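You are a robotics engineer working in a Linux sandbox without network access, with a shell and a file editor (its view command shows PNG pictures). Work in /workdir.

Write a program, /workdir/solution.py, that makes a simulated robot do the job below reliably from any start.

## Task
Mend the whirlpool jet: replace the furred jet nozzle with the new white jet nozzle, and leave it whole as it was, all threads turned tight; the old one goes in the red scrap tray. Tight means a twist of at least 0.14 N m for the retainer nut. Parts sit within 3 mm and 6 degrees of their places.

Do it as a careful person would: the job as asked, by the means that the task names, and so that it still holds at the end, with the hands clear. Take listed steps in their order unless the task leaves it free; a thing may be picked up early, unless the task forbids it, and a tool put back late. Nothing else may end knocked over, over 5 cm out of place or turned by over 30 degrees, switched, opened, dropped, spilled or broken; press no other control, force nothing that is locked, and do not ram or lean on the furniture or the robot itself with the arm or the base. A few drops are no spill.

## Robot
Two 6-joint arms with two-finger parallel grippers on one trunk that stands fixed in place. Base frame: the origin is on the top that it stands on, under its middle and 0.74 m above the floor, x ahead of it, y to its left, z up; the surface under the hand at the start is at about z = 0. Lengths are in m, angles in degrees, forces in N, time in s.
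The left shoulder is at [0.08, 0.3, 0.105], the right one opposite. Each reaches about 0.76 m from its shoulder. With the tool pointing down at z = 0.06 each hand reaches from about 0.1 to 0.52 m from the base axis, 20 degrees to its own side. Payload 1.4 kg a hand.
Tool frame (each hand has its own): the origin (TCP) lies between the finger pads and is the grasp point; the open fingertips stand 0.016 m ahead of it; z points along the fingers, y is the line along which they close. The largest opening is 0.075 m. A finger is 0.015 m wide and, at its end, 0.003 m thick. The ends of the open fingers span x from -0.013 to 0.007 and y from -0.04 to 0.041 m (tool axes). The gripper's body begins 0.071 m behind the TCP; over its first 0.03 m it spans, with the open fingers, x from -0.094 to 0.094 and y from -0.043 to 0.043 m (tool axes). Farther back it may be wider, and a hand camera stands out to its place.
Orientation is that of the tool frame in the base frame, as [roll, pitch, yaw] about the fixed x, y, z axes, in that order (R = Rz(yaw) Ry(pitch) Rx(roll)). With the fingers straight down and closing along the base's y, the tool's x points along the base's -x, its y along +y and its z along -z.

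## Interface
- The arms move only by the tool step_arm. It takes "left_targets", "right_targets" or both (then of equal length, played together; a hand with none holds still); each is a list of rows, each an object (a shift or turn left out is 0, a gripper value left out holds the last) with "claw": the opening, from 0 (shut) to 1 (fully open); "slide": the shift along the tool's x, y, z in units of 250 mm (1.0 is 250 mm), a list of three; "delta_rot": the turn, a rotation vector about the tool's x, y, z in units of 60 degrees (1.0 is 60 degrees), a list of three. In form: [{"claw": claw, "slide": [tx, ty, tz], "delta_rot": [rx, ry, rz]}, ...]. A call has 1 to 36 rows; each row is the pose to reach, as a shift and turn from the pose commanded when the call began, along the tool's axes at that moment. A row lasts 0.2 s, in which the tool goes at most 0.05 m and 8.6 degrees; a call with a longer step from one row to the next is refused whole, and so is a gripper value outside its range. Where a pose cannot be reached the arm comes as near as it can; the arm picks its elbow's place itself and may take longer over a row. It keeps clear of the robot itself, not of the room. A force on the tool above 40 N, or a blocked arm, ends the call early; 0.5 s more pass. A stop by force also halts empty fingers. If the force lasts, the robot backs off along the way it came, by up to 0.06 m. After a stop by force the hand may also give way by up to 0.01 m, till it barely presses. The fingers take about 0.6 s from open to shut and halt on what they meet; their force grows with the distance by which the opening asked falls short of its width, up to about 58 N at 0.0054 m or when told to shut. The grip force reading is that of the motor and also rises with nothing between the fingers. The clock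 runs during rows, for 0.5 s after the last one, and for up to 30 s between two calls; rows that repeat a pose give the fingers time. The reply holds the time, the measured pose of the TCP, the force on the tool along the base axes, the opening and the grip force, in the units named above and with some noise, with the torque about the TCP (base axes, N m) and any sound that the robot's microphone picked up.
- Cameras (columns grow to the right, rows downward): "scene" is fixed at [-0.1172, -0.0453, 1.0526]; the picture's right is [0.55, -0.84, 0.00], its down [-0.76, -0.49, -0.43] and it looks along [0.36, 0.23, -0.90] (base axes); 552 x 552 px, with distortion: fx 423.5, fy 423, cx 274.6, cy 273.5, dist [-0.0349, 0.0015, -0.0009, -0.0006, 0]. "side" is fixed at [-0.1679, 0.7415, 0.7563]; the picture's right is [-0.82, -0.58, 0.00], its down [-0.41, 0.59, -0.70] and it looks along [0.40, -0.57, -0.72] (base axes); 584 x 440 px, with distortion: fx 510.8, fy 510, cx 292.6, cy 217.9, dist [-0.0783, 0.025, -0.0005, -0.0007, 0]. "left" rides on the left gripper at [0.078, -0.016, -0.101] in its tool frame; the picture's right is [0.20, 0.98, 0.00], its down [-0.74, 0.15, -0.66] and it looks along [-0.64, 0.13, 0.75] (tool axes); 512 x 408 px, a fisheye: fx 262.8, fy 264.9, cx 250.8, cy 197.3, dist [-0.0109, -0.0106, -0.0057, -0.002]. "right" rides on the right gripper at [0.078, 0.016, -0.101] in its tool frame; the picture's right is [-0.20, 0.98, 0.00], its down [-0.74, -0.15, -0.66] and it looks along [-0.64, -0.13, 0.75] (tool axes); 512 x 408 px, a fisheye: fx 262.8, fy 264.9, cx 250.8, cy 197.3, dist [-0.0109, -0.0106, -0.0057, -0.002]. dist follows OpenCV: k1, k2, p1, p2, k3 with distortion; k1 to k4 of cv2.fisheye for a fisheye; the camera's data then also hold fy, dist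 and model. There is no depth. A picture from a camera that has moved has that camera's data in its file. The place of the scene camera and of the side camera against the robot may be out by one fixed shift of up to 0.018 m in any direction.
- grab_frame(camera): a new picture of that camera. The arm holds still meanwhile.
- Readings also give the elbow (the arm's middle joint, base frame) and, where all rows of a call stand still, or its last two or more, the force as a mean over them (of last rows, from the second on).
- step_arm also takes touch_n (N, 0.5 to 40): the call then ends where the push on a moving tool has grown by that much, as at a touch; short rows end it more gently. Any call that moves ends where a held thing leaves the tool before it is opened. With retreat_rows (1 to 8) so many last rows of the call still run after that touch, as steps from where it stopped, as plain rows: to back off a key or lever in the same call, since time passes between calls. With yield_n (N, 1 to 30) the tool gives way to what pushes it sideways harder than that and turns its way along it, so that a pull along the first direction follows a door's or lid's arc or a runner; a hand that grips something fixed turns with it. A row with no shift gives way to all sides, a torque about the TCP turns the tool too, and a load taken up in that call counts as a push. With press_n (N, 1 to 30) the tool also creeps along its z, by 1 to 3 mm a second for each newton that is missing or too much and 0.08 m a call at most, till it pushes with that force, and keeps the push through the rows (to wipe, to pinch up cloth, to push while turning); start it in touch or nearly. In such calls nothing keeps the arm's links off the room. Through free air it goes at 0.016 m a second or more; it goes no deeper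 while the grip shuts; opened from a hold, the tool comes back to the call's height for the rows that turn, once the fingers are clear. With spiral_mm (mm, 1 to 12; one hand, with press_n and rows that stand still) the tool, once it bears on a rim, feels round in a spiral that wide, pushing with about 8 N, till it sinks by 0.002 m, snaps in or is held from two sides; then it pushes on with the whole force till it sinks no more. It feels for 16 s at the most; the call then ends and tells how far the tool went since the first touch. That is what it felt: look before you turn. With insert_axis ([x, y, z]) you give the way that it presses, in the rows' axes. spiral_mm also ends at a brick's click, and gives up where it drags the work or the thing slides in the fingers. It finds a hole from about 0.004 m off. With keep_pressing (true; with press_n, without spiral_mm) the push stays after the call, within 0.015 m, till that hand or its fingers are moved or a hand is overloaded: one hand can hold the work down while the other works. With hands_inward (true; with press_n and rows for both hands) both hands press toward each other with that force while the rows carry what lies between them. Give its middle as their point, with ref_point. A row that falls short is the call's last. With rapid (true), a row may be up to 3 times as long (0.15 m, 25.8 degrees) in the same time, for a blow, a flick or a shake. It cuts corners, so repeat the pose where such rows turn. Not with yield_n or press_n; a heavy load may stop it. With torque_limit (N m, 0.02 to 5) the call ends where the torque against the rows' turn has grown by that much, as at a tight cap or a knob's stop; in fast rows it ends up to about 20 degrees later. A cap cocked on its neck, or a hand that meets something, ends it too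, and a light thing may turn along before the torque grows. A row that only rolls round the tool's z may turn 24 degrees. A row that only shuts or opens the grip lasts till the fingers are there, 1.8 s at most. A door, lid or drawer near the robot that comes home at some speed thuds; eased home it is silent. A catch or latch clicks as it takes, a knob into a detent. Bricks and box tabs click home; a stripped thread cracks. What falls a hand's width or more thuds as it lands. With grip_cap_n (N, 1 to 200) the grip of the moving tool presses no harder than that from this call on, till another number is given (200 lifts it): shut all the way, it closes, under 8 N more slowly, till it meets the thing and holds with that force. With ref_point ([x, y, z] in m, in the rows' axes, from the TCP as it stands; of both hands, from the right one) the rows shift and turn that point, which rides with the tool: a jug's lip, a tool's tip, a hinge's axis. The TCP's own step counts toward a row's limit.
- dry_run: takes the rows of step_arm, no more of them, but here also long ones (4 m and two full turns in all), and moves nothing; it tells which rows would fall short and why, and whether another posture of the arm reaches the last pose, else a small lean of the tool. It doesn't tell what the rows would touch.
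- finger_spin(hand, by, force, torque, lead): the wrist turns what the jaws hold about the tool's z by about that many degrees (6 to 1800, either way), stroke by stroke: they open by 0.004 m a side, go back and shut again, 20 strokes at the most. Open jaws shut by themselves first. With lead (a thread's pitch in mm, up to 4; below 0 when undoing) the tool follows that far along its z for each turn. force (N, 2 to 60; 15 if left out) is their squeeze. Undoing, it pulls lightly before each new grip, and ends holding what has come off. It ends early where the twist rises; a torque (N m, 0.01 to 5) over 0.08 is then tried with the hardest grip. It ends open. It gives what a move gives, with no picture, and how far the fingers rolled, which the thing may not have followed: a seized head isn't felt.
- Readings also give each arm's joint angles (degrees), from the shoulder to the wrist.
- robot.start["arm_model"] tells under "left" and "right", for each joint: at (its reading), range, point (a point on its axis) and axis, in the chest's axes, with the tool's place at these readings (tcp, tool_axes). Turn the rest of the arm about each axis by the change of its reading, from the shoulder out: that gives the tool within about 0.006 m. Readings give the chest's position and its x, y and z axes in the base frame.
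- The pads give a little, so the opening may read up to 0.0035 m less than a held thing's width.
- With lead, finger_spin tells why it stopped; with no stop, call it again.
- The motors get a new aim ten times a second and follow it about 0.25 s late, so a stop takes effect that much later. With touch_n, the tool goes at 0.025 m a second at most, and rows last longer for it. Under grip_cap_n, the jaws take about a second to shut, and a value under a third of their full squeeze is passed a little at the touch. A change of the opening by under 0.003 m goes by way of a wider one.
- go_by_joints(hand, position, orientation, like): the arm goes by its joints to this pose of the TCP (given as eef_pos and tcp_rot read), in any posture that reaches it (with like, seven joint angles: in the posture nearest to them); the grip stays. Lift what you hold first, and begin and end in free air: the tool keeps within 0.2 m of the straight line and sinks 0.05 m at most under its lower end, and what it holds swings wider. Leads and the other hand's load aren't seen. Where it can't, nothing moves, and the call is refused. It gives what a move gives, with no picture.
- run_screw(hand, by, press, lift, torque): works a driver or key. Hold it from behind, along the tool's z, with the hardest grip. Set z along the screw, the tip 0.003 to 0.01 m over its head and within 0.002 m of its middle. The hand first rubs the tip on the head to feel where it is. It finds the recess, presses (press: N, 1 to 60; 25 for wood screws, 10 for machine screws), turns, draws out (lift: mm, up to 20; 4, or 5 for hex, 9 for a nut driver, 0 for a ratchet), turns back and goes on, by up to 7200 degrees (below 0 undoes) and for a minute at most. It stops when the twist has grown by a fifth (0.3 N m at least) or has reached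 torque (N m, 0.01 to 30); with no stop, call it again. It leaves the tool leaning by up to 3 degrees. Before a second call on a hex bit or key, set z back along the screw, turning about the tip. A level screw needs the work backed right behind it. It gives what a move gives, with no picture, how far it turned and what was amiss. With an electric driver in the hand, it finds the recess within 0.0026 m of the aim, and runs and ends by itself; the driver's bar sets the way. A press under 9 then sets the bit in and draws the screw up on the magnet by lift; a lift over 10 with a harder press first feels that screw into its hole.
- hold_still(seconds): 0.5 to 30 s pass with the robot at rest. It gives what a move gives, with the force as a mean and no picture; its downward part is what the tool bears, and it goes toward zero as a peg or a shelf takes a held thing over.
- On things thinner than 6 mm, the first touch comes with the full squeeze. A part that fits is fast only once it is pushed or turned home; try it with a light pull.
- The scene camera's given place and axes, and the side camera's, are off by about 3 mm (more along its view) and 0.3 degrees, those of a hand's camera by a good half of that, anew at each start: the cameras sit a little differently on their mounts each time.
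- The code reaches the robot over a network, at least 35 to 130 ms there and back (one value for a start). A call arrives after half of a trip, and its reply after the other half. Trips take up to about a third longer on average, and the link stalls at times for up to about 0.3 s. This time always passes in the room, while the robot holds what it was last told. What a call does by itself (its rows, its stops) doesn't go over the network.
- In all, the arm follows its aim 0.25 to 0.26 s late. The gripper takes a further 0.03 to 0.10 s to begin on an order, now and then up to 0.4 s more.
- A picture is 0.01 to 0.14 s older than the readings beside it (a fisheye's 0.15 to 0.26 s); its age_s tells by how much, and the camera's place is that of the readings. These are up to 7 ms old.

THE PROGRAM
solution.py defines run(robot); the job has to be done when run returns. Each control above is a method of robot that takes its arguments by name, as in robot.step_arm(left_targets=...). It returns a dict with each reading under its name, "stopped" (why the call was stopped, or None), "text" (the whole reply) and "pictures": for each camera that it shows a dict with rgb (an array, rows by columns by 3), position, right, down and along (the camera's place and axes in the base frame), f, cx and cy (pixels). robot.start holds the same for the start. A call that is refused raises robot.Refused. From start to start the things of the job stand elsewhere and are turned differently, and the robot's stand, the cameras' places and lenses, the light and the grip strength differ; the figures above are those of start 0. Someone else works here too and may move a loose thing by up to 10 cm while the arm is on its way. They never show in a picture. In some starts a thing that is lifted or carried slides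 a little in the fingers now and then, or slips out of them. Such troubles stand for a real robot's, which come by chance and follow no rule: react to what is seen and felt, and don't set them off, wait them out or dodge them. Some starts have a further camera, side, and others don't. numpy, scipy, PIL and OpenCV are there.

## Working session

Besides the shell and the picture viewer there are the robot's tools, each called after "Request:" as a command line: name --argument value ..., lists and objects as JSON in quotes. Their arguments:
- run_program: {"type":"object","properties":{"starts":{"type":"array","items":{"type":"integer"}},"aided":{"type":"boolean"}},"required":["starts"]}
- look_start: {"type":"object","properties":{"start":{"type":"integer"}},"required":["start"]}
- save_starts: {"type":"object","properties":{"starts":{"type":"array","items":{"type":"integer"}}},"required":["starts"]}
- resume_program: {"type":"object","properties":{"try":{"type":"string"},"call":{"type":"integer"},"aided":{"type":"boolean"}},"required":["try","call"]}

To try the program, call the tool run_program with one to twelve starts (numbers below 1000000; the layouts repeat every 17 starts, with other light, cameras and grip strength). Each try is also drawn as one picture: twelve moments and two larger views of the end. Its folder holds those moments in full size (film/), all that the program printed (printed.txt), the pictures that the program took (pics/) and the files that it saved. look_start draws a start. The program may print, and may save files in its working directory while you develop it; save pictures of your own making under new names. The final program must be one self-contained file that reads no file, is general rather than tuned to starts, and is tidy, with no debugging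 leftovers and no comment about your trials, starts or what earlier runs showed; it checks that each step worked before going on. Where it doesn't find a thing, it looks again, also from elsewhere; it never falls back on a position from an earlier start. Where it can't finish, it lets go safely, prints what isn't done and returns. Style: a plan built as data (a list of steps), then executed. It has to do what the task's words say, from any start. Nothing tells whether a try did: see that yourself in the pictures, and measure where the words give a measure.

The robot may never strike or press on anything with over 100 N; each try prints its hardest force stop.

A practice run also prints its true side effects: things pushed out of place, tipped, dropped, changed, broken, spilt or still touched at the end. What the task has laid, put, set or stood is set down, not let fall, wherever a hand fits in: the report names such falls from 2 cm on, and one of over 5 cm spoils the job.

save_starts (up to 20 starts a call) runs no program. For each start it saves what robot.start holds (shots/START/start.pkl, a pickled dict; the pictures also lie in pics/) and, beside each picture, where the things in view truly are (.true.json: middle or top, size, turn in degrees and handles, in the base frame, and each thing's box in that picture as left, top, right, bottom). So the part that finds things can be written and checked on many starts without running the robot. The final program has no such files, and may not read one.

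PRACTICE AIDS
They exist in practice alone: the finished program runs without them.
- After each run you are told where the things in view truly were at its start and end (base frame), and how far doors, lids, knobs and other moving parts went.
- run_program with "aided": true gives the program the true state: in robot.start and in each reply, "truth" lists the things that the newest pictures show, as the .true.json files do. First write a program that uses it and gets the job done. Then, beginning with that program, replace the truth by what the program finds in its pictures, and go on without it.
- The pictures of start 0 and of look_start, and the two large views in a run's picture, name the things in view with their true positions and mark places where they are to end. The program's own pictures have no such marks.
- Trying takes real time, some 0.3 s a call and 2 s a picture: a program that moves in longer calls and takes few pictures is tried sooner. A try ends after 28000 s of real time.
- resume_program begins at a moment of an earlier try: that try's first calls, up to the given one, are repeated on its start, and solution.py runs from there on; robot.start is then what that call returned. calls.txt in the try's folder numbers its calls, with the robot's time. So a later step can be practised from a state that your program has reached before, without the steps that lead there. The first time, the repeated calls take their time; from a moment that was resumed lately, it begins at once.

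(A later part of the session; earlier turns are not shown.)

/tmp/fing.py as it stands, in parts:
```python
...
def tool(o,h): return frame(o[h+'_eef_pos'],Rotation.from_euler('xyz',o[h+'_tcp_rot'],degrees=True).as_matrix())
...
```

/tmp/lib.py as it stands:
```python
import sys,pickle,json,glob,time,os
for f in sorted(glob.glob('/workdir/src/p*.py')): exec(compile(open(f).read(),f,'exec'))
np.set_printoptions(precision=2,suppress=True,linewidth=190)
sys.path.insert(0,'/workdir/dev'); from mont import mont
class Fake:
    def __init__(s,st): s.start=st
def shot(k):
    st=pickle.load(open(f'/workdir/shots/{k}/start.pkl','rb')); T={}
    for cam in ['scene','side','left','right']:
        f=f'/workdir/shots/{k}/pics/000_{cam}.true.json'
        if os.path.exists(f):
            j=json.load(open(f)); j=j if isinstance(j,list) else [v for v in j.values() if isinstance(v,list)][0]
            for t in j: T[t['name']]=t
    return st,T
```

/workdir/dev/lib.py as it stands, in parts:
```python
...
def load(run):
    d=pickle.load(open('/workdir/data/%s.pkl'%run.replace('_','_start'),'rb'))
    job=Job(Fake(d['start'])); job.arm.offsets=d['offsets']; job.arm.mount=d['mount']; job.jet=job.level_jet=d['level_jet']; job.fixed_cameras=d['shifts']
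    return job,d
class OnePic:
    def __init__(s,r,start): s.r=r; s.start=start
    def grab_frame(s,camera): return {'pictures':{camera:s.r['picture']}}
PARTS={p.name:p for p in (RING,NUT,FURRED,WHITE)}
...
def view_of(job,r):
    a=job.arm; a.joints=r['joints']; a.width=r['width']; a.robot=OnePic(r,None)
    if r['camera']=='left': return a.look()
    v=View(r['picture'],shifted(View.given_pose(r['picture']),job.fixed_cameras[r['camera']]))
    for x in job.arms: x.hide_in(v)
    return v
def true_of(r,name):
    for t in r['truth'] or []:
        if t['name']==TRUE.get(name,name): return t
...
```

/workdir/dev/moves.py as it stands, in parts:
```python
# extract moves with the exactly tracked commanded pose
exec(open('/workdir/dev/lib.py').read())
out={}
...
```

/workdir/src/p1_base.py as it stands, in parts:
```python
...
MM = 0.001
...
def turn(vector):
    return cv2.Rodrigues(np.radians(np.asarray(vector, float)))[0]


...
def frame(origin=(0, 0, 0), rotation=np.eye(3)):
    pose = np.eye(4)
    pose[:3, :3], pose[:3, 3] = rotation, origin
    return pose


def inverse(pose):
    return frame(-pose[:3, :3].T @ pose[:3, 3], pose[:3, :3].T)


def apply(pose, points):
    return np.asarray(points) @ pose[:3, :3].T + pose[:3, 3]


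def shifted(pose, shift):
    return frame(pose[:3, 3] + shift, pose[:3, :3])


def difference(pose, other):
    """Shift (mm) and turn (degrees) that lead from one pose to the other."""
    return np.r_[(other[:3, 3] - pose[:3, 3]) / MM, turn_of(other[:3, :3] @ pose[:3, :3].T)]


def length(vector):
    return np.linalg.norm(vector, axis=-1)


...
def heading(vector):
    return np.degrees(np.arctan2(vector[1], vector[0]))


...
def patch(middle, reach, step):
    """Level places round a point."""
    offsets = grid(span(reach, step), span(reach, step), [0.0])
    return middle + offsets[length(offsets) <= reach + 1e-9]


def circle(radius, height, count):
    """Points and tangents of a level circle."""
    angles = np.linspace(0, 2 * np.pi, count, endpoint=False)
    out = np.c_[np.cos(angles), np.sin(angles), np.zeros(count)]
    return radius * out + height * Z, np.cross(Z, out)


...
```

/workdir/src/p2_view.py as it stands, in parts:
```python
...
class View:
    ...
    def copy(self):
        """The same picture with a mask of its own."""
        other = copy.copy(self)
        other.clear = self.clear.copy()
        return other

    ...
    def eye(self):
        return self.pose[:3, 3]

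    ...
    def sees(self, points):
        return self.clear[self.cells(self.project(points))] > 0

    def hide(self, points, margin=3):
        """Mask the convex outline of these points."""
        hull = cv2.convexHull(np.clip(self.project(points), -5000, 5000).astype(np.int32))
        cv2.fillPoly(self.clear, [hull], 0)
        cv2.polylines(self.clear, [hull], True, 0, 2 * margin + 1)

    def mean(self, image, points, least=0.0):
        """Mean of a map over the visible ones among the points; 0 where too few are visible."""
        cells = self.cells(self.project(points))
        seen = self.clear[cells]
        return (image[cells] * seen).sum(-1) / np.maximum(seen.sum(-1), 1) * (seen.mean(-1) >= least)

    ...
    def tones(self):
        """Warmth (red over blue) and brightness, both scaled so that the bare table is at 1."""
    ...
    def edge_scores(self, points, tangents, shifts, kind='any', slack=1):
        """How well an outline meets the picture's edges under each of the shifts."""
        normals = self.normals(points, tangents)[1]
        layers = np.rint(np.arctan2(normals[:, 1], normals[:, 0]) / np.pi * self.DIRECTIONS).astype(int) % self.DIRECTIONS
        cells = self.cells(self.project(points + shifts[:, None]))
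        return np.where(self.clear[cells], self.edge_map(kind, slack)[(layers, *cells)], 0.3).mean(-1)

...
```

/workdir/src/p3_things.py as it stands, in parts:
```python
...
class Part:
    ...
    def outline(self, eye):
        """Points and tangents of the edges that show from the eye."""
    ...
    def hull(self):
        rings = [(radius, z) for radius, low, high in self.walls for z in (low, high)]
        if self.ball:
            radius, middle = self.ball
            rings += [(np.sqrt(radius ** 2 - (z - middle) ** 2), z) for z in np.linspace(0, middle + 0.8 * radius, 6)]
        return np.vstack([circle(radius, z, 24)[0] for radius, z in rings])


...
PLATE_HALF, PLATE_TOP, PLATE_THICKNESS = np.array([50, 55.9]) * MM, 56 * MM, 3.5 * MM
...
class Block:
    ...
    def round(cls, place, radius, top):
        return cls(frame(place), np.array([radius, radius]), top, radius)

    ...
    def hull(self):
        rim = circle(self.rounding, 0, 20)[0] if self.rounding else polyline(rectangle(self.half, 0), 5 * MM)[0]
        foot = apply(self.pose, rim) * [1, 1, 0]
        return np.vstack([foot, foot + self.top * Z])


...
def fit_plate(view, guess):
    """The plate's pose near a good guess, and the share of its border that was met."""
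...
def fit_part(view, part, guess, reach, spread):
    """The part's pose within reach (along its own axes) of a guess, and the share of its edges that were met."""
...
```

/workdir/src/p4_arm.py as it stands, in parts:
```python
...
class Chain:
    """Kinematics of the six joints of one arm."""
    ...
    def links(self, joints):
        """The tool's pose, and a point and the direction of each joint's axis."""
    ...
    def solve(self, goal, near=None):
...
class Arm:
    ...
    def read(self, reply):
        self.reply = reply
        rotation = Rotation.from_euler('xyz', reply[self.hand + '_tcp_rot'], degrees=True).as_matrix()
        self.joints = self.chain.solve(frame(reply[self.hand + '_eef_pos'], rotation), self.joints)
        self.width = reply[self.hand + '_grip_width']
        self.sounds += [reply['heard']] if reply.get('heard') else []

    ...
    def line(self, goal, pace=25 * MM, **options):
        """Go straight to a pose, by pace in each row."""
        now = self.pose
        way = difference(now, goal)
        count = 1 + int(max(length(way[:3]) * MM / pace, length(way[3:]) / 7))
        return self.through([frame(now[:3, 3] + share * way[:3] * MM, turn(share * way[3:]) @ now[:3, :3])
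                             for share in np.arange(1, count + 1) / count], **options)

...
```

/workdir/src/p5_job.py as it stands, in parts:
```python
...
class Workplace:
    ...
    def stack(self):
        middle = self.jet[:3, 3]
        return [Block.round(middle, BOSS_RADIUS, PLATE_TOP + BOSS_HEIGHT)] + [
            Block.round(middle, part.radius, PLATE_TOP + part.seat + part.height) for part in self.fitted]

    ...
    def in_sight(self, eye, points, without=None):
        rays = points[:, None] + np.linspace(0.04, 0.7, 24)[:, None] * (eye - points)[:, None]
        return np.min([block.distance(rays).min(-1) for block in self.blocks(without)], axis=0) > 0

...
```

View /workdir/v/a.png

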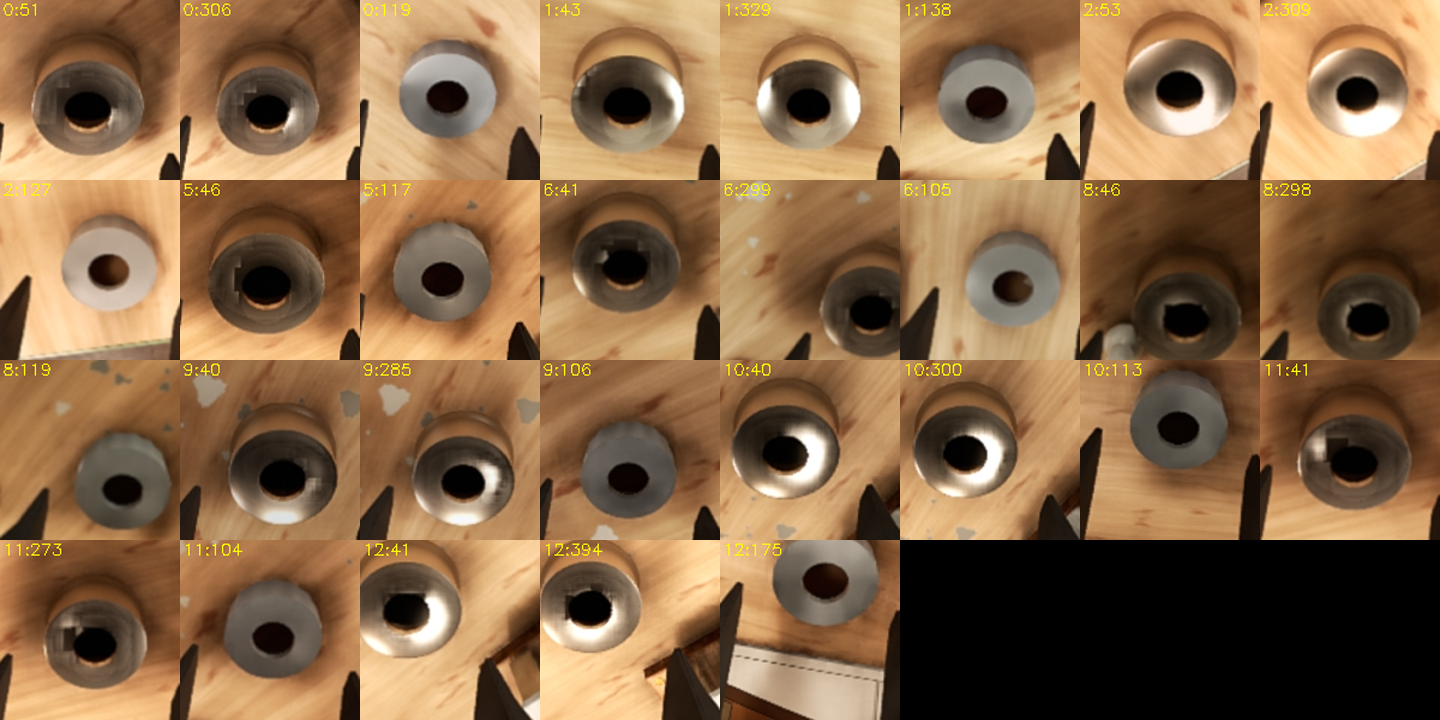

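```bash
cd /workdir; grep -n "tones\|def wood" -A1 src/p2_view.py | head -30; cat > /tmp/t4.py <<'E'
exec(open('/workdir/dev/lib.py').read())
for k in [0,1,2,5,6,8,9,10,11,12]:
    job,d=load('013_%d'%k); out=[]
    for name in PARTS:
        part=PARTS[name]; rows=[]
        for r in d['recs']:
            t=true_of(r,name)
            if r['camera']=='left' and t and r['held']!=name and t['centre'][2]<0.03 and t['tilt']<5:
                v=view_of(job,r); foot=np.array(t['centre'])-part.height/2*Z
                if v.sees(foot+part.hull).mean()<0.9 or length((foot-v.eye)[:2])>1.3*v.eye[2]: continue
                P=patch(foot,8*MM,1.5*MM)
                pts,tan=part.outline(v.eye-foot); e=v.edge_scores(pts,tan,P,slack=1); b=P[e.argmax()]
                c=b+circle(*part.face,10)[0]; h=b+circle(6*MM,part.height,10)[0]
                rows.append((e.max(),v.mean(v.warmth,c),v.mean(v.tones[1],c),v.mean(v.tones[1],h),*((b-foot)[:2]/MM)))
        if rows:
            rows=np.array(rows); print(k,name[:7],len(rows),'min',rows.min(0),'max',rows.max(0))
E
python3 /tmp/t4.py
```

```text
78:    def tones(self):
79-        """Warmth (red over blue) and brightness, both scaled so that the bare table is at 1."""
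--
89:        return self.tones[0]
90-
--
109:    def wood(self):
110:        return (1 - self.grey) * np.clip((self.tones[1] - 0.6) / 0.15, 0, 1) * (1 - self.red)
111-
0 trim ri 16 min [ 0.23  0.25  0.45  0.01 -1.5  -7.5 ] max [0.6  0.99 1.16 0.44 4.5  0.  ]
0 retaine 13 min [ 0.31  0.11  0.72  0.04  0.   -4.5 ] max [0.47 0.17 1.1  0.22 7.5  0.  ]
0 furred  11 min [ 0.32  2.06  0.45  0.28  0.   -1.5 ] max [0.47 2.76 0.71 0.79 6.   4.5 ]
0 white n 5 min [ 0.52  0.15  1.11  0.84  0.   -6.  ] max [0.73 0.26 1.24 1.22 3.   0.  ]
1 trim ri 32 min [ 0.32  0.1   0.45  0.01 -1.5  -3.  ] max [0.5  0.77 1.43 0.6  7.5  3.  ]
1 retaine 3 min [ 0.58  0.22  0.76  0.05  1.5  -6.  ] max [ 0.62  0.27  0.96  0.06  1.5  -3.  ]
1 furred  9 min [ 0.59  2.01  0.58  0.72  0.   -6.  ] max [ 0.73  2.27  0.69  0.81  3.   -1.5 ]
1 white n 8 min [ 0.36  0.26  1.08  0.72  1.5  -6.  ] max [ 0.58  0.35  1.23  1.23  6.   -1.5 ]
2 trim ri 23 min [ 0.27  0.11  0.81  0.02 -7.5  -6.  ] max [0.5  0.66 1.4  0.95 0.   0.  ]
2 retaine 4 min [ 0.23  0.25  0.87  0.16 -7.5  -1.5 ] max [ 0.43  0.46  1.24  0.54 -7.5   1.5 ]
2 furred  17 min [ 0.18  2.07  0.28  0.27 -7.5  -7.5 ] max [0.37 2.95 0.77 0.86 7.5  4.5 ]
2 white n 6 min [ 0.32  0.22  1.    0.57 -7.5  -6.  ] max [ 0.6   0.64  1.31  1.31 -4.5  -1.5 ]
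5 trim ri 12 min [ 0.28  0.31  0.35  0.01 -6.   -4.5 ] max [0.57 0.83 1.19 0.41 7.5  0.  ]
5 retaine 2 min [ 0.47  0.35  0.66  0.05 -3.   -3.  ] max [ 0.68  0.38  1.    0.13 -3.   -3.  ]
5 furred  10 min [ 0.36  2.05  0.35  0.51 -7.5   0.  ] max [0.48 2.43 0.59 0.78 4.5  6.  ]
5 white n 5 min [ 0.44  0.61  0.91  1.1  -1.5  -3.  ] max [0.5  0.75 1.04 1.3  4.5  0.  ]
6 trim ri 6 min [ 0.12  0.36  0.35  0.01 -7.5  -4.5 ] max [0.46 1.12 1.17 0.44 6.   1.5 ]
6 retaine 5 min [ 0.15  0.21  0.73  0.34 -7.5   1.5 ] max [ 0.22  0.32  0.96  0.58 -6.    4.5 ]
6 furred  26 min [ 0.19  2.15  0.26  0.25 -7.5  -7.5 ] max [0.33 2.99 0.56 0.49 1.5  7.5 ]
6 white n 9 min [ 0.25  0.33  1.01  0.74 -7.5   1.5 ] max [ 0.6   0.47  1.13  1.15 -6.    4.5 ]
8 trim ri 17 min [ 0.07  0.84  0.22  0.28 -7.5  -4.5 ] max [0.3  1.19 0.9  1.51 7.5  1.5 ]
8 retaine 3 min [ 0.09  0.74  0.53  0.59  7.5  -1.5 ] max [0.1  0.79 0.55 0.66 7.5  1.5 ]
8 furred  17 min [ 0.12  2.25  0.23  0.17 -7.5  -1.5 ] max [0.25 2.9  0.54 0.44 7.5  7.5 ]
8 white n 11 min [ 0.15  0.93  0.41  0.43 -3.   -7.5 ] max [0.28 1.38 0.92 1.07 6.   7.5 ]
9 trim ri 6 min [ 0.28  0.37  0.5   0.03  1.5  -1.5 ] max [0.51 0.89 1.01 1.2  7.5  0.  ]
9 retaine 3 min [ 0.25  0.2   0.6   0.16  4.5  -6.  ] max [ 0.32  0.24  0.91  0.2   6.   -4.5 ]
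9 furred  1 min [0.31 1.89 0.51 0.52 7.5  1.5 ] max [0.31 1.89 0.51 0.52 7.5  1.5 ]
9 white n 6 min [ 0.17  0.28  0.96  0.95  1.5  -6.  ] max [0.32 0.82 1.33 1.4  7.5  4.5 ]
10 trim ri 10 min [ 0.19  0.7   0.58  0.32 -7.5  -6.  ] max [ 0.29  0.96  0.73  1.04 -4.5   4.5 ]
10 retaine 10 min [ 0.09  0.25  0.45  0.36 -7.5  -7.5 ] max [ 0.26  0.76  0.87  0.86 -1.5   6.  ]
10 furred  2 min [ 0.16  2.35  0.46  0.34 -3.   -1.5 ] max [0.19 2.5  0.59 0.51 1.5  4.5 ]
10 white n 9 min [ 0.15  0.53  0.82  0.   -6.   -6.  ] max [0.24 1.08 1.1  1.18 7.5  6.  ]
11 trim ri 17 min [ 0.25  0.25  0.45  0.01 -1.5   0.  ] max [0.5  0.7  1.41 0.42 3.   4.5 ]
11 retaine 3 min [0.38 0.33 0.47 0.04 1.5  0.  ] max [0.46 0.35 0.62 0.04 3.   1.5 ]
11 furred  20 min [ 0.3   2.07  0.32  0.41 -3.    4.5 ] max [0.42 2.45 0.57 0.75 1.5  7.5 ]
11 white n 6 min [ 0.3   0.33  1.09  1.15 -3.    4.5 ] max [0.59 0.53 1.29 1.31 0.   6.  ]
12 trim ri 10 min [ 0.13  0.87  0.9   0.83  1.5  -4.5 ] max [0.16 1.05 1.04 0.99 7.5  7.5 ]
12 retaine 8 min [ 0.18  0.71  0.62  0.54 -4.5  -7.5 ] max [0.29 1.08 1.01 0.98 1.5  6.  ]
12 furred  8 min [ 0.2   2.98  0.22  0.24 -1.5   7.5 ] max [0.27 3.6  0.57 0.95 1.5  7.5 ]
12 white n 6 min [ 0.16  0.84  0.97  0.97 -7.5  -7.5 ] max [0.21 1.1  1.12 1.11 1.5  6.  ]
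```

```bash
cd /workdir; cat >> dev/lib.py <<'E'
def to_mine(job,d):
    t=true_of(next(r for r in d['recs'] if true_of(r,'trim ring')),'trim ring'); b=job.arm.chain.base
    a=heading(job.level_jet[:3,3]-b)-heading(np.array(t['centre'])-b); R=turn(a*Z)
    F=frame(b-R@b,R); return shifted(F,(job.level_jet[:3,3]-apply(F,t['centre']))*[1,1,0])
E
cat > /tmp/t4.py <<'E'
exec(open('/workdir/dev/lib.py').read())
ALL={}
for k in [0,1,2,5,6,8,9,10,11,12]:
    job,d=load('013_%d'%k); F=to_mine(job,d); print(k,F[:2,3]*1000,heading(F[:3,0]),d['offsets'])
    for name in PARTS:
        part=PARTS[name]; rows=ALL.setdefault(name,[])
        for r in d['recs'][::2]:
            t=true_of(r,name)
            if r['camera']=='left' and t and r['held']!=name and t['centre'][2]<0.03 and t['tilt']<5:
                v=view_of(job,r); foot=apply(F,np.array(t['centre']))-part.height/2*Z
                if v.sees(foot+part.hull).mean()<0.95 or length((foot-v.eye)[:2])>1.1*v.eye[2]: continue
                if not job.in_sight(v.eye,foot+part.hull[::5]+2*MM*Z,'tray').all(): continue
                P=patch(foot,12*MM,1.5*MM)
                pts,tan=part.outline(v.eye-foot); e=v.edge_scores(pts,tan,P,slack=1); b=P[e.argmax()]
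                c=b+circle(*part.face,10)[0]; h=b+circle(6*MM,part.height,10)[0]
                sh=fit_part(v,part,frame(b),(3*MM,)*3,(4,4,2.5,1,1))[1]
                rows.append((k,r['i'],e.max(),sh,v.mean(v.warmth,c),v.mean(v.tones[1],c),v.mean(v.tones[1],h),*((b-foot)[:2]/MM)))
for n,rows in ALL.items():
    rows=np.array(rows); print(n,len(rows)); print(np.percentile(rows[:,2:],[0,5,25,50,75,95,100],axis=0)); print('worst',rows[np.argsort(rows[:,3])[:6],:2].astype(int).tolist())
E
python3 /tmp/t4.py
```

```text
0 [-1.14  0.67] -0.9339080880619718 [ 0.    0.15 -0.6   0.12 -0.9   1.78]
1 [ 4.52 -2.56] 0.26730424202501984 [-0.    0.33 -0.66  0.01 -0.31  0.05]
2 [-15.34   2.57] -1.6577588877686749 [-0.   -0.15  0.2   1.96 -1.17  2.51]
5 [ 2.89 -0.14] -0.1368736116796816 [ 0.    0.13 -0.44  0.17 -0.29 -0.24]
6 [-0.97 -3.15] 1.478716653912091 [-0.    0.04  0.05  2.48  1.15 -2.1 ]
8 [25.14 -1.96] 0.20842741817116917 [-0.   -0.33 -0.95 -4.52  1.37  1.65]
9 [16.8  -7.42] 1.3630360358980624 [ 0.   -0.4  -0.31 -2.26  0.52  3.3 ]
10 [-19.34   9.87] -1.8120158534200428 [-0.    0.06  0.79  3.42  0.42  0.54]
11 [ 6.97 -0.65] 0.9847509540344178 [-0.   -0.14 -0.16 -0.04  2.22  1.32]
12 [-51.94  23.99] -6.577984599182443 [-0.    0.37  1.3   6.4  -1.18  1.78]
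trim ring 78
[[  0.12   0.14   0.1    0.29   0.01  -9.   -10.5 ]
 [  0.27   0.46   0.21   0.46   0.01  -6.    -7.5 ]
 [  0.35   0.6    0.33   0.81   0.03  -3.    -1.5 ]
 [  0.41   0.73   0.47   1.06   0.1   -1.5   -1.5 ]
 [  0.48   0.78   0.56   1.16   0.24   0.     0.  ]
 [  0.57   0.85   0.78   1.42   0.76   3.     4.5 ]
 [  0.7    0.89   1.12   1.46   0.88  10.5    4.5 ]]
worst [[6, 299], [12, 394], [8, 301], [8, 158], [8, 324], [8, 166]]
retainer nut 18
[[ 0.3   0.57  0.12  0.48  0.03 -6.   -3.  ]
 [ 0.31  0.65  0.12  0.58  0.03 -6.   -3.  ]
 [ 0.32  0.81  0.16  0.82  0.07 -3.   -0.75]
 [ 0.38  0.87  0.2   0.9   0.12 -1.5   1.5 ]
 [ 0.43  0.9   0.3   1.02  0.15 -0.38  3.  ]
 [ 0.68  0.94  0.36  1.05  0.19  0.22  8.18]
 [ 0.71  0.95  0.38  1.1   0.19  1.5  12.  ]]
worst [[8, 203], [11, 181], [12, 253], [6, 187], [10, 188], [0, 204]]
furred nozzle 47
[[ 0.28  0.24  1.92  0.3   0.37 -9.   -7.5 ]
 [ 0.29  0.32  2.    0.31  0.38 -5.55 -3.  ]
 [ 0.34  0.62  2.1   0.41  0.48 -1.5   0.  ]
 [ 0.4   0.68  2.36  0.46  0.56  0.    3.  ]
 [ 0.51  0.72  2.46  0.51  0.64  1.5   3.75]
 [ 0.67  0.81  2.7   0.69  0.75  3.    7.05]
 [ 0.72  0.81  2.78  0.72  0.79  4.5  10.5 ]]
worst [[12, 225], [12, 242], [12, 230], [2, 365], [8, 188], [8, 220]]
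white nozzle 42
[[ 0.23  0.2   0.15  0.78  0.72 -3.   -6.  ]
 [ 0.26  0.24  0.21  0.85  1.02 -3.   -4.5 ]
 [ 0.4   0.75  0.35  1.    1.17 -1.5  -2.62]
 [ 0.54  0.8   0.39  1.1   1.25  0.   -1.5 ]
 [ 0.61  0.9   0.52  1.22  1.31  1.5   1.5 ]
 [ 0.74  0.95  1.01  1.3   1.44  7.5   4.42]
 [ 0.8   0.96  1.06  1.44  1.53 10.5   4.5 ]]
worst [[12, 25], [12, 209], [12, 179], [12, 11], [12, 3], [8, 166]]
```

```bash
cd /workdir; cat > /tmp/t5.py <<'E'
exec(open('/workdir/dev/lib.py').read())
OBS={}
for k in [0,1,2,5,6,8,9,10,11,12]:
    job,d=load('013_%d'%k); F=to_mine(job,d); a=job.arm; obs=[]
    tj=np.array(true_of(next(r for r in d['recs'] if true_of(r,'trim ring')),'trim ring')['centre'])*[1,1,0]+PLATE_TOP*Z
    n=0
    for r in d['recs']:
        if r['camera']!='left': continue
        v=view_of(job,r)
        if r['title'].startswith('survey'):
            m=v.copy()
            for b in job.stack(): m.hide(b.hull)
            pose,sh=fit_plate(m,job.level_jet)
            if sh>0.65: obs.append(('jet',r['joints'],inverse(v.pose)@pose,tj))
        for name,part in PARTS.items():
            t=true_of(r,name)
            if t and r['held']!=name and t['centre'][2]<0.03 and t['tilt']<5 and name!='furred nozzle':
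                foot=apply(F,np.array(t['centre']))-part.height/2*Z
                if v.sees(foot+part.hull).mean()<0.98 or length((foot-v.eye)[:2])>1.0*v.eye[2] or v.eye[2]>0.24: continue
                P=patch(foot,20*MM,1.5*MM); pts,tan=part.outline(v.eye-foot); e=v.edge_scores(pts,tan,P,slack=2); b=P[e.argmax()]
                pose,sh=fit_part(v,part,frame(b),(3*MM,)*3,(6,6,8,1,1))
                if sh>0.72: obs.append((name,r['joints'],inverse(v.pose)@pose@frame(part.height/2*Z),np.array(t['centre'])))
    OBS[k]=(obs,d['offsets'],d['mount'],d['start'])
pickle.dump({k:(o,of,m,{x:y for x,y in st.items() if x!='pictures'}) for k,(o,of,m,st) in OBS.items()},open('/workdir/data/obs.pkl','wb'))
E
python3 /tmp/t5.py; cat > /tmp/t6.py <<'E'
exec(open('/workdir/dev/lib.py').read())
OBS=pickle.load(open('/workdir/data/obs.pkl','rb'))
for k,(obs,off0,mount,st) in OBS.items():
    ch=Chain(st,'left')
    def res(x,full=True):
        out=[]
        for name,j,rel,true in obs:
            p=shifted(ch.pose(j+x[:6]),x[6:9]*MM)@mount@rel; e=(p[:3,3]-true)/MM
            out+=[*(e/[1,1,1 if name=='jet' else 3])]
            if name=='jet': out+=[*(np.degrees(p[:2,2])/0.4)]
        return np.r_[out,x[:6]/8,x[6:9]/0.01]
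    x=least_squares(res,np.zeros(9),loss='soft_l1').x
    j=obs[1][1]
    print(k,len(obs),'mine',off0,'true',x[:6],'rms %.2f'%np.sqrt(np.mean(res(x)**2)),'tcp err',difference(ch.pose(j),ch.pose(j+x[:6])))
E
python3 /tmp/t6.py
```

```text
0 23 mine [ 0.    0.15 -0.6   0.12 -0.9   1.78] true [-0.51 -0.73  0.01  0.48 -0.74  2.09] rms 1.82 tcp err [-2.76 -1.91  2.58 -0.74 -0.18  2.61]
1 29 mine [-0.    0.33 -0.66  0.01 -0.31  0.05] true [-0.16 -0.38  0.07  0.08 -0.56 -0.44] rms 1.13 tcp err [-1.07  0.15  1.61 -0.59  0.15 -0.28]
2 16 mine [-0.   -0.15  0.2   1.96 -1.17  2.51] true [ 1.35  1.23 -0.88  1.59 -0.51  3.45] rms 3.28 tcp err [-2.96 -8.45  0.71 -0.28  1.96  2.11]
5 11 mine [ 0.    0.13 -0.44  0.17 -0.29 -0.24] true [-0.14 -0.37 -0.13  0.45 -0.34 -0.39] rms 1.59 tcp err [-1.75 -0.11  1.93 -0.35 -0.03 -0.25]
6 16 mine [-0.    0.04  0.05  2.48  1.15 -2.1 ] true [ 1.03  1.48 -1.37  2.33  1.15 -2.08] rms 4.45 tcp err [-3.36 -0.16  0.86  0.69  2.59 -3.13]
8 6 mine [-0.   -0.33 -0.95 -4.52  1.37  1.65] true [ 1.93 -5.38  2.34 -2.73  1.48  0.5 ] rms 2.85 tcp err [-2.07 -1.96  4.72  0.73 -5.91 -1.38]
9 17 mine [ 0.   -0.4  -0.31 -2.26  0.52  3.3 ] true [ 2.03 -2.38  1.3  -1.71  0.72  3.92] rms 2.08 tcp err [-4.71 -7.44  2.44 -1.05 -2.65  1.91]
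10 25 mine [-0.    0.06  0.79  3.42  0.42  0.54] true [-1.38  2.5  -2.21  3.73  0.73 -0.5 ] rms 3.54 tcp err [ 1.66 11.15 -1.39  3.05  2.71  0.87]
11 12 mine [-0.   -0.14 -0.16 -0.04  2.22  1.32] true [ 0.92 -0.4   0.03  0.12  2.1   1.95] rms 1.54 tcp err [-1.08  0.55  1.53  2.11  0.02  1.03]
12 12 mine [-0.    0.37  1.3   6.4  -1.18  1.78] true [-4.91  4.97 -3.16  6.17 -0.39 -2.5 ] rms 7.21 tcp err [ 4.78 22.62 -1.94  4.21  6.8   2.43]
```

```bash
cd /workdir; cat > /tmp/t6.py <<'E'
exec(open('/workdir/dev/lib.py').read())
OBS=pickle.load(open('/workdir/data/obs.pkl','rb'))
def A(ch,j,x): return ch.pose(j+x[:6])
def B(ch,j,x): return frame(ch.pose(j)[:3,3]+x[6:9]*MM,ch.pose(j+x[:6])[:3,:3])
def C(ch,j,x): p=ch.pose(j); return frame(p[:3,3]+x[6:9]*MM,turn(x[:3])@p[:3,:3]@turn(x[3:6]))
def D(ch,j,x): p=ch.pose(j); R=turn(heading(p[:3,3]-ch.base)*Z); return frame(p[:3,3]+R@x[6:9]*MM,turn(R@x[:3])@p[:3,:3]@turn(x[3:6]))
def E(ch,j,x): return frame(ch.pose(j+np.r_[x[6:9]/4,0,0,0])[:3,3],ch.pose(j+x[:6])[:3,:3])
def G(ch,j,x): return frame(ch.pose(j+x[6:12]/4)[:3,3],ch.pose(j+x[:6])[:3,:3])
def H(ch,j,x): return ch.pose(j+x[:6])@frame(x[6:9]*MM,turn(x[9:12]))
def I(ch,j,x): return shifted(ch.pose(j+x[:6]),x[6:9]*MM*4)
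for k,(obs,off0,mount,st) in OBS.items():
    ch=Chain(st,'left'); line=[]; best=None
    for M in (A,B,C,D,E,G,H,I):
        def res(x):
            out=[]
            for name,j,rel,true in obs:
                p=M(ch,j,x)@mount@rel; e=(p[:3,3]-true)/MM
                out+=[*(e/[1,1,1 if name=='jet' else 3])]
                if name=='jet': out+=[*(np.degrees(p[:2,2])/0.4)]
            return np.r_[out,x/10]
        x=least_squares(res,np.zeros(12),loss='soft_l1').x; r=np.sqrt(np.mean(res(x)[:-12]**2)); line.append('%s %.2f'%(M.__name__,r))
        if best is None or r<best[0]: best=(r,M.__name__,x)
    print(k,' '.join(line),best[1],np.round(best[2],1),flush=True)
E
python3 /tmp/t6.py
```

```text
0 A 1.92 B 2.08 C 2.08 D 1.88 E 1.95 G 1.85 H 1.88 I 1.56 I [ 0.1 -0.7  0.2  0.3 -0.9  2.6  0.1  0.8  0.3  0.   0.   0. ]
1 A 1.18 B 1.19 C 1.18 D 1.19 E 1.20 G 1.16 H 1.13 I 1.12 I [ 0.1 -0.2 -0.2  0.2 -0.4 -0.3 -0.2  0.4 -0.2  0.   0.   0. ]
2 A 3.52 B 4.17 C 4.59 D 3.77 E 3.67 G 3.25 H 3.40 I 1.36 I [ 0.2 -0.9  1.8  1.2 -1.   2.8  2.6  1.1  1.1  0.   0.   0. ]
5 A 1.75 B 1.78 C 1.74 D 1.74 E 1.72 G 1.71 H 1.64 I 1.62 I [-0.3 -0.9 -1.3  2.2 -0.2 -0.5  0.6 -0.4 -1.8  0.   0.   0. ]
6 A 4.78 B 4.81 C 5.54 D 4.68 E 4.98 G 4.60 H 4.11 I 1.15 I [ 0.7 -0.6  1.4  1.8  1.2 -2.8  3.  -0.3  0.9  0.   0.   0. ]
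8 A 3.27 B 2.60 C 2.76 D 2.84 E 3.20 G 2.51 H 2.41 I 0.52 I [ 0.5 -0.9  1.5 -6.5  1.5  2.1 -5.6  0.6  2.3  0.   0.   0. ]
9 A 2.23 B 2.13 C 2.29 D 2.21 E 2.34 G 2.09 H 2.09 I 1.09 I [ 0.4 -1.   1.5 -3.4  0.5  3.8 -2.1  0.7  1.4  0.   0.   0. ]
10 A 3.72 B 3.64 C 4.19 D 3.58 E 3.79 G 3.64 H 3.65 I 1.12 I [ 0.7 -0.2  1.3  3.3  0.3  1.3  4.8  0.5  0.3  0.   0.   0. ]
11 A 1.69 B 1.77 C 1.93 D 1.51 E 1.59 G 1.50 H 1.50 I 1.18 I [ 0.4 -0.9  0.9 -0.3  2.2  1.8  0.7 -0.6  0.5  0.   0.   0. ]
12 A 7.88 B 8.22 C 10.58 D 8.89 E 8.43 G 8.27 H 6.66 I 1.41 I [-0.7  0.   4.2  4.  -1.3  1.2  8.1  0.4  2.8  0.   0.   0. ]
```

```bash
cd /workdir; cat > /tmp/t7.py <<'E'
exec(open('/workdir/dev/lib.py').read())
for k in [1,8,12]:
    c=pickle.load(open('/workdir/runs/013_start%d/calls.pkl'%k,'rb')); st=c[0][2]; ch=Chain(st,'left')
    print(k,ch.base*1000,ch.points[1:].ravel()*1000, ch.home)
    rs=[x[2] for x in c if x[0]=='step_arm'][::25]
    for o in rs[:8]:
        j=np.array(o['left_joint angles'])[Chain.JOINTS]; P=frame(o['left_eef_pos'],Rotation.from_euler('xyz',o['left_tcp_rot'],degrees=True).as_matrix())
        print('  ',P[:3,3]*1000,difference(ch.pose(j),P),ch.solve(P,j)-j, (np.array(o['left_elbow'])-ch.links(j)[1][2])*1000)
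E
python3 /tmp/t7.py
```

```text
1 [ 59.9 300.2   0. ] [ 79.9 299.9 104.9 190.4 298.7 344.7 442.3 295.8 358.2 481.6 295.4 284.  442.  295.5 248.9] [ 0.66 24.75 75.95 79.47 89.39  0.89]
   [397.4 292.5 193.4] [ 0.23 -0.6   0.09 -0.05 -0.01 -0.03] [ 0.07  0.06 -0.1   0.03 -0.04  0.05] [ 1.84 -0.56 -1.4 ]
   [341.4 292.   23. ] [-0.21 -0.38 -0.16  0.    0.   -0.11] [ 0.08 -0.03  0.07 -0.05  0.   -0.02] [ 1.97 -1.92 -0.4 ]
   [280.9 137.5  86.1] [ 0.14 -0.3  -0.09 -0.01  0.01 -0.01] [ 0.02  0.07 -0.06 -0.   -0.01  0.02] [ 0.94  0.05 -1.19]
   [280.4 136.2  87.7] [-0.02 -0.12  0.03  0.02 -0.   -0.01] [ 0.03  0.01 -0.03  0.02  0.02  0.03] [-1.56 -0.21 -0.24]
   [ 45.5 139.4 131.9] [ 0.35 -0.36  0.27 -0.1   0.01 -0.01] [-0.11 -0.02 -0.07 -0.02 -0.   -0.12] [ 0.55  0.51 -2.5 ]
   [135.4  49.5  47.3] [ 0.04 -0.44  0.34  0.    0.   -0.01] [ 0.02  0.07 -0.16  0.09 -0.    0.01] [-2.27 -1.91 -0.17]
   [279.5 139.7 114.4] [ 0.3  -0.29  0.13 -0.    0.   -0.01] [ 0.01  0.09 -0.13  0.04 -0.    0.  ] [-1.14  0.15 -0.8 ]
   [ 32.2 123.8  52.7] [-0.11  0.02 -0.06  0.02  0.01 -0.01] [ 0.02  0.02  0.   -0.   -0.01  0.02] [0.27 1.08 0.18]
8 [ 60.2 299.9   0. ] [ 80.2 299.7 104.9 193.5 298.4 343.4 441.2 295.8 391.  481.  295.4 317.1 441.6 295.4 281.7] [ 0.62 25.41 67.49 86.88 89.33  0.85]
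   [398.  293.6 158.2] [-0.3   0.5   0.4   0.04 -0.    0.  ] [-0.06 -0.06 -0.01  0.06  0.04 -0.06] [2.38 0.77 0.31]
   [247.4 142.  106.8] [-0.2  -0.07  0.18 -0.03 -0.04  0.01] [ 0.03 -0.07  0.03 -0.01 -0.    0.04] [ 2.18  0.65 -0.19]
   [228.7 277.3  85. ] [-0.15 -0.41 -0.05 -0.01  0.04 -0.02] [ 0.12 -0.    0.02  0.02 -0.01  0.1 ] [-0.1   0.06 -1.96]
   [232.3 289.1  86.3] [-0.18  0.33  0.15 -0.   -0.01  0.09] [-0.09 -0.06  0.01  0.04  0.    0.01] [1.83 2.47 1.44]
   [229.8 285.8 129.8] [-0.46 -0.18  0.13 -0.03 -0.04 -0.09] [ 0.06 -0.14  0.08  0.02 -0.02 -0.03] [ 2.27  1.66 -1.35]
   [261.2  93.6  58.4] [-0.34  0.19 -0.33  0.07 -0.   -0.03] [ 0.05 -0.01  0.11 -0.05  0.05  0.03] [-0.82  2.83  0.89]
   [141.5 163.4  19.8] [-0.24 -0.02  0.19  0.04  0.04  0.01] [ 0.04  0.01 -0.04  0.08 -0.02  0.05] [-0.17  2.17  2.53]
   [230.6 287.2  83.1] [-0.68  0.02 -0.22 -0.04  0.06 -0.1 ] [ 0.02 -0.12  0.13  0.04 -0.05 -0.09] [-1.68  4.33  0.92]
12 [ 59.8 300.1   0. ] [ 79.8 299.9 105.1  97.7 299.6 368.5 349.8 296.8 358.7 389.2 296.4 284.7 349.7 296.4 249.4] [  0.64   3.89 102.09  74.03  89.31   0.95]
   [309.9 294.2 160.6] [ 0.46 -0.11 -0.1   0.02 -0.01  0.01] [ 0.03  0.09 -0.08 -0.03  0.02  0.03] [ 0.46 -0.43 -0.13]
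   [217.4 159.2 119. ] [ 0.25 -0.04 -0.1   0.06  0.03  0.03] [-0.04  0.12 -0.06  0.01  0.01 -0.01] [ 0.48  3.02 -1.14]
   [227.4 174.1  97.3] [-0.18 -0.09 -0.29  0.05  0.04 -0.02] [ 0.07  0.03  0.04 -0.01  0.03  0.05] [ 0.56  1.2  -1.27]
   [214.7 161.7  94.3] [ 0.68  0.03  0.4  -0.04 -0.06  0.08] [-0.14  0.03 -0.1   0.01  0.02 -0.07] [-0.82  0.14 -0.38]
   [226.5 166.2 129. ] [ 0.38 -0.08 -0.16 -0.04  0.02  0.  ] [-0.08  0.06 -0.01 -0.06 -0.05 -0.07] [ 3.03 -2.44 -3.53]
   [174.3 -46.6  44.4] [ 0.45 -0.11  0.05 -0.03 -0.04  0.03] [-0.05  0.01 -0.03 -0.02  0.02 -0.02] [-1.17 -0.7   0.84]
   [354.7 197.2  29.9] [ 0.27 -0.61 -0.12 -0.07 -0.04 -0.03] [ 0.06  0.06 -0.03 -0.08 -0.04  0.05] [-1.66 -1.62  1.8 ]
   [228.4 169.6 118.3] [ 0.25 -0.04 -0.1  -0.03 -0.02  0.11] [-0.04  0.02  0.02 -0.05 -0.01  0.07] [-0.61 -0.81 -1.7 ]
```

```bash
cd /workdir; cat > /tmp/t6.py <<'E'
exec(open('/workdir/dev/lib.py').read())
OBS=pickle.load(open('/workdir/data/obs.pkl','rb'))
def I(ch,j,x): return shifted(ch.pose(j+x[:6]),x[6:9]*MM*4)
def J(ch,j,x): return shifted(ch.pose(j+x[:6]),ch.tool[:3,3]-ch.pose(ch.home+x[:6])[:3,3])
def J2(ch,j,x): return shifted(ch.pose(j+x[:6]),ch.tool[:3,3]-ch.pose(ch.home+x[:6])[:3,3]+x[6:9]*MM/4)
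for k,(obs,off0,mount,st) in OBS.items():
    ch=Chain(st,'left')
    for M in (I,J,J2):
        def res(x):
            out=[]
            for name,j,rel,true in obs:
                p=M(ch,j,x)@mount@rel; e=(p[:3,3]-true)/MM
                out+=[*(e/[1,1,1 if name=='jet' else 3])]
                if name=='jet': out+=[*(np.degrees(p[:2,2])/0.4)]
            return np.r_[out,x/np.r_[2,2,2,5,5,5,10,10,10]]
        x=least_squares(res,np.zeros(9),loss='soft_l1').x; r=np.sqrt(np.mean(res(x)[:-9]**2))
        print(k,M.__name__,'%.2f'%r,np.round(x,1),'home err',np.round(difference(ch.tool,M(ch,ch.home,x))[:3],1),flush=True)
E
python3 /tmp/t6.py
```

```text
0 I 1.56 [ 0.1 -0.7  0.2  0.3 -0.9  2.6  0.1  0.8  0.2] home err [-1.8 -1.6  4.3]
0 J 1.75 [-0.3  0.7 -0.   0.1 -1.1  2.2  0.   0.   0. ] home err [0. 0. 0.]
0 J2 1.57 [ 0.  -0.6  0.2  0.2 -0.9  2.5 -6.4 -6.  15.9] home err [-1.6 -1.5  4. ]
1 I 1.12 [ 0.1 -0.2 -0.2  0.1 -0.4 -0.3 -0.2  0.4 -0.1] home err [-0.6 -0.2  1.6]
1 J 1.18 [ 0.1  0.3 -0.3  0.  -0.4 -0.2  0.   0.   0. ] home err [0. 0. 0.]
1 J2 1.12 [ 0.1 -0.2 -0.2  0.1 -0.4 -0.3 -2.  -0.8  6.2] home err [-0.5 -0.2  1.5]
2 I 1.35 [ 0.1 -0.9  1.4  1.5 -1.   2.8  2.6  1.   0.7] home err [-1.9 -1.3  4. ]
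2 J 1.56 [-0.3  0.4  0.6  2.1 -1.2  2.4  0.   0.   0. ] home err [0. 0. 0.]
2 J2 1.35 [-0.  -0.8  1.3  1.6 -1.1  2.7 -6.6 -4.  14.8] home err [-1.7 -1.   3.7]
5 I 1.62 [-0.4 -0.9 -1.1  1.9 -0.2 -0.5  0.6 -0.5 -1.4] home err [-1.8  0.2  4.2]
5 J 1.83 [-0.2  0.4 -1.4  1.6 -0.2 -0.3  0.   0.   0. ] home err [0. 0. 0.]
5 J2 1.63 [-0.4 -0.7 -1.1  1.8 -0.2 -0.5 -6.2  1.1 14.4] home err [-1.5  0.3  3.6]
6 I 1.15 [ 0.7 -0.6  1.3  1.9  1.2 -2.8  3.  -0.3  0.8] home err [-1.1  0.6  3.6]
6 J 1.39 [ 0.8  0.6  0.9  2.   1.3 -2.6  0.   0.   0. ] home err [0. 0. 0.]
6 J2 1.15 [ 0.7 -0.5  1.3  1.8  1.2 -2.8 -4.   2.2 13.5] home err [-1.   0.5  3.4]
8 I 0.53 [ 0.6 -0.9  0.9 -5.8  1.5  2.1 -5.6  0.7  1.6] home err [-1.3  1.4  4.8]
8 J 1.11 [ 1.   0.5 -0.2 -5.6  1.7  2.9  0.   0.   0. ] home err [0. 0. 0.]
8 J2 0.56 [ 0.6 -0.7  0.8 -5.9  1.5  2.3 -4.3  5.4 16.7] home err [-1.1  1.3  4.2]
9 I 1.09 [ 0.5 -1.   1.3 -3.1  0.5  3.8 -2.1  0.7  1.2] home err [-0.4 -1.7  3.4]
9 J 1.24 [ 0.1 -0.   1.5 -3.7  0.6  3.8  0.   0.   0. ] home err [0. 0. 0.]
9 J2 1.09 [ 0.4 -0.9  1.5 -3.4  0.5  3.8 -1.3 -4.3 12.1] home err [-0.3 -1.1  3. ]
10 I 1.12 [ 0.7 -0.2  1.3  3.3  0.3  1.3  4.7  0.5  0.3] home err [-0. -2.  1.]
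10 J 1.19 [0.4 0.3 1.1 3.1 0.2 1.  0.  0.  0. ] home err [0. 0. 0.]
10 J2 1.12 [ 0.7 -0.2  1.2  3.3  0.3  1.3 -0.1 -7.2  3.5] home err [-0.  -1.8  0.9]
11 I 1.18 [ 0.4 -0.8  0.8 -0.2  2.2  1.8  0.6 -0.6  0.4] home err [0.2 0.3 3.2]
11 J 1.52 [ 0.5  0.1 -0.   0.3  2.2  1.7  0.   0.   0. ] home err [0. 0. 0.]
11 J2 1.19 [ 0.4 -0.8  0.8 -0.2  2.2  1.8  1.   1.1 11.8] home err [0.2 0.3 3. ]
12 I 1.41 [-0.7  0.   3.8  4.4 -1.3  1.2  8.1  0.4  2.4] home err [-2.6 -0.2  1.6]
12 J 1.60 [-0.4  0.7  2.9  5.  -1.4  1.2  0.   0.   0. ] home err [0. 0. 0.]
12 J2 1.41 [-0.6  0.1  3.7  4.4 -1.3  1.2 -9.  -0.5  6.1] home err [-2.3 -0.1  1.5]
```

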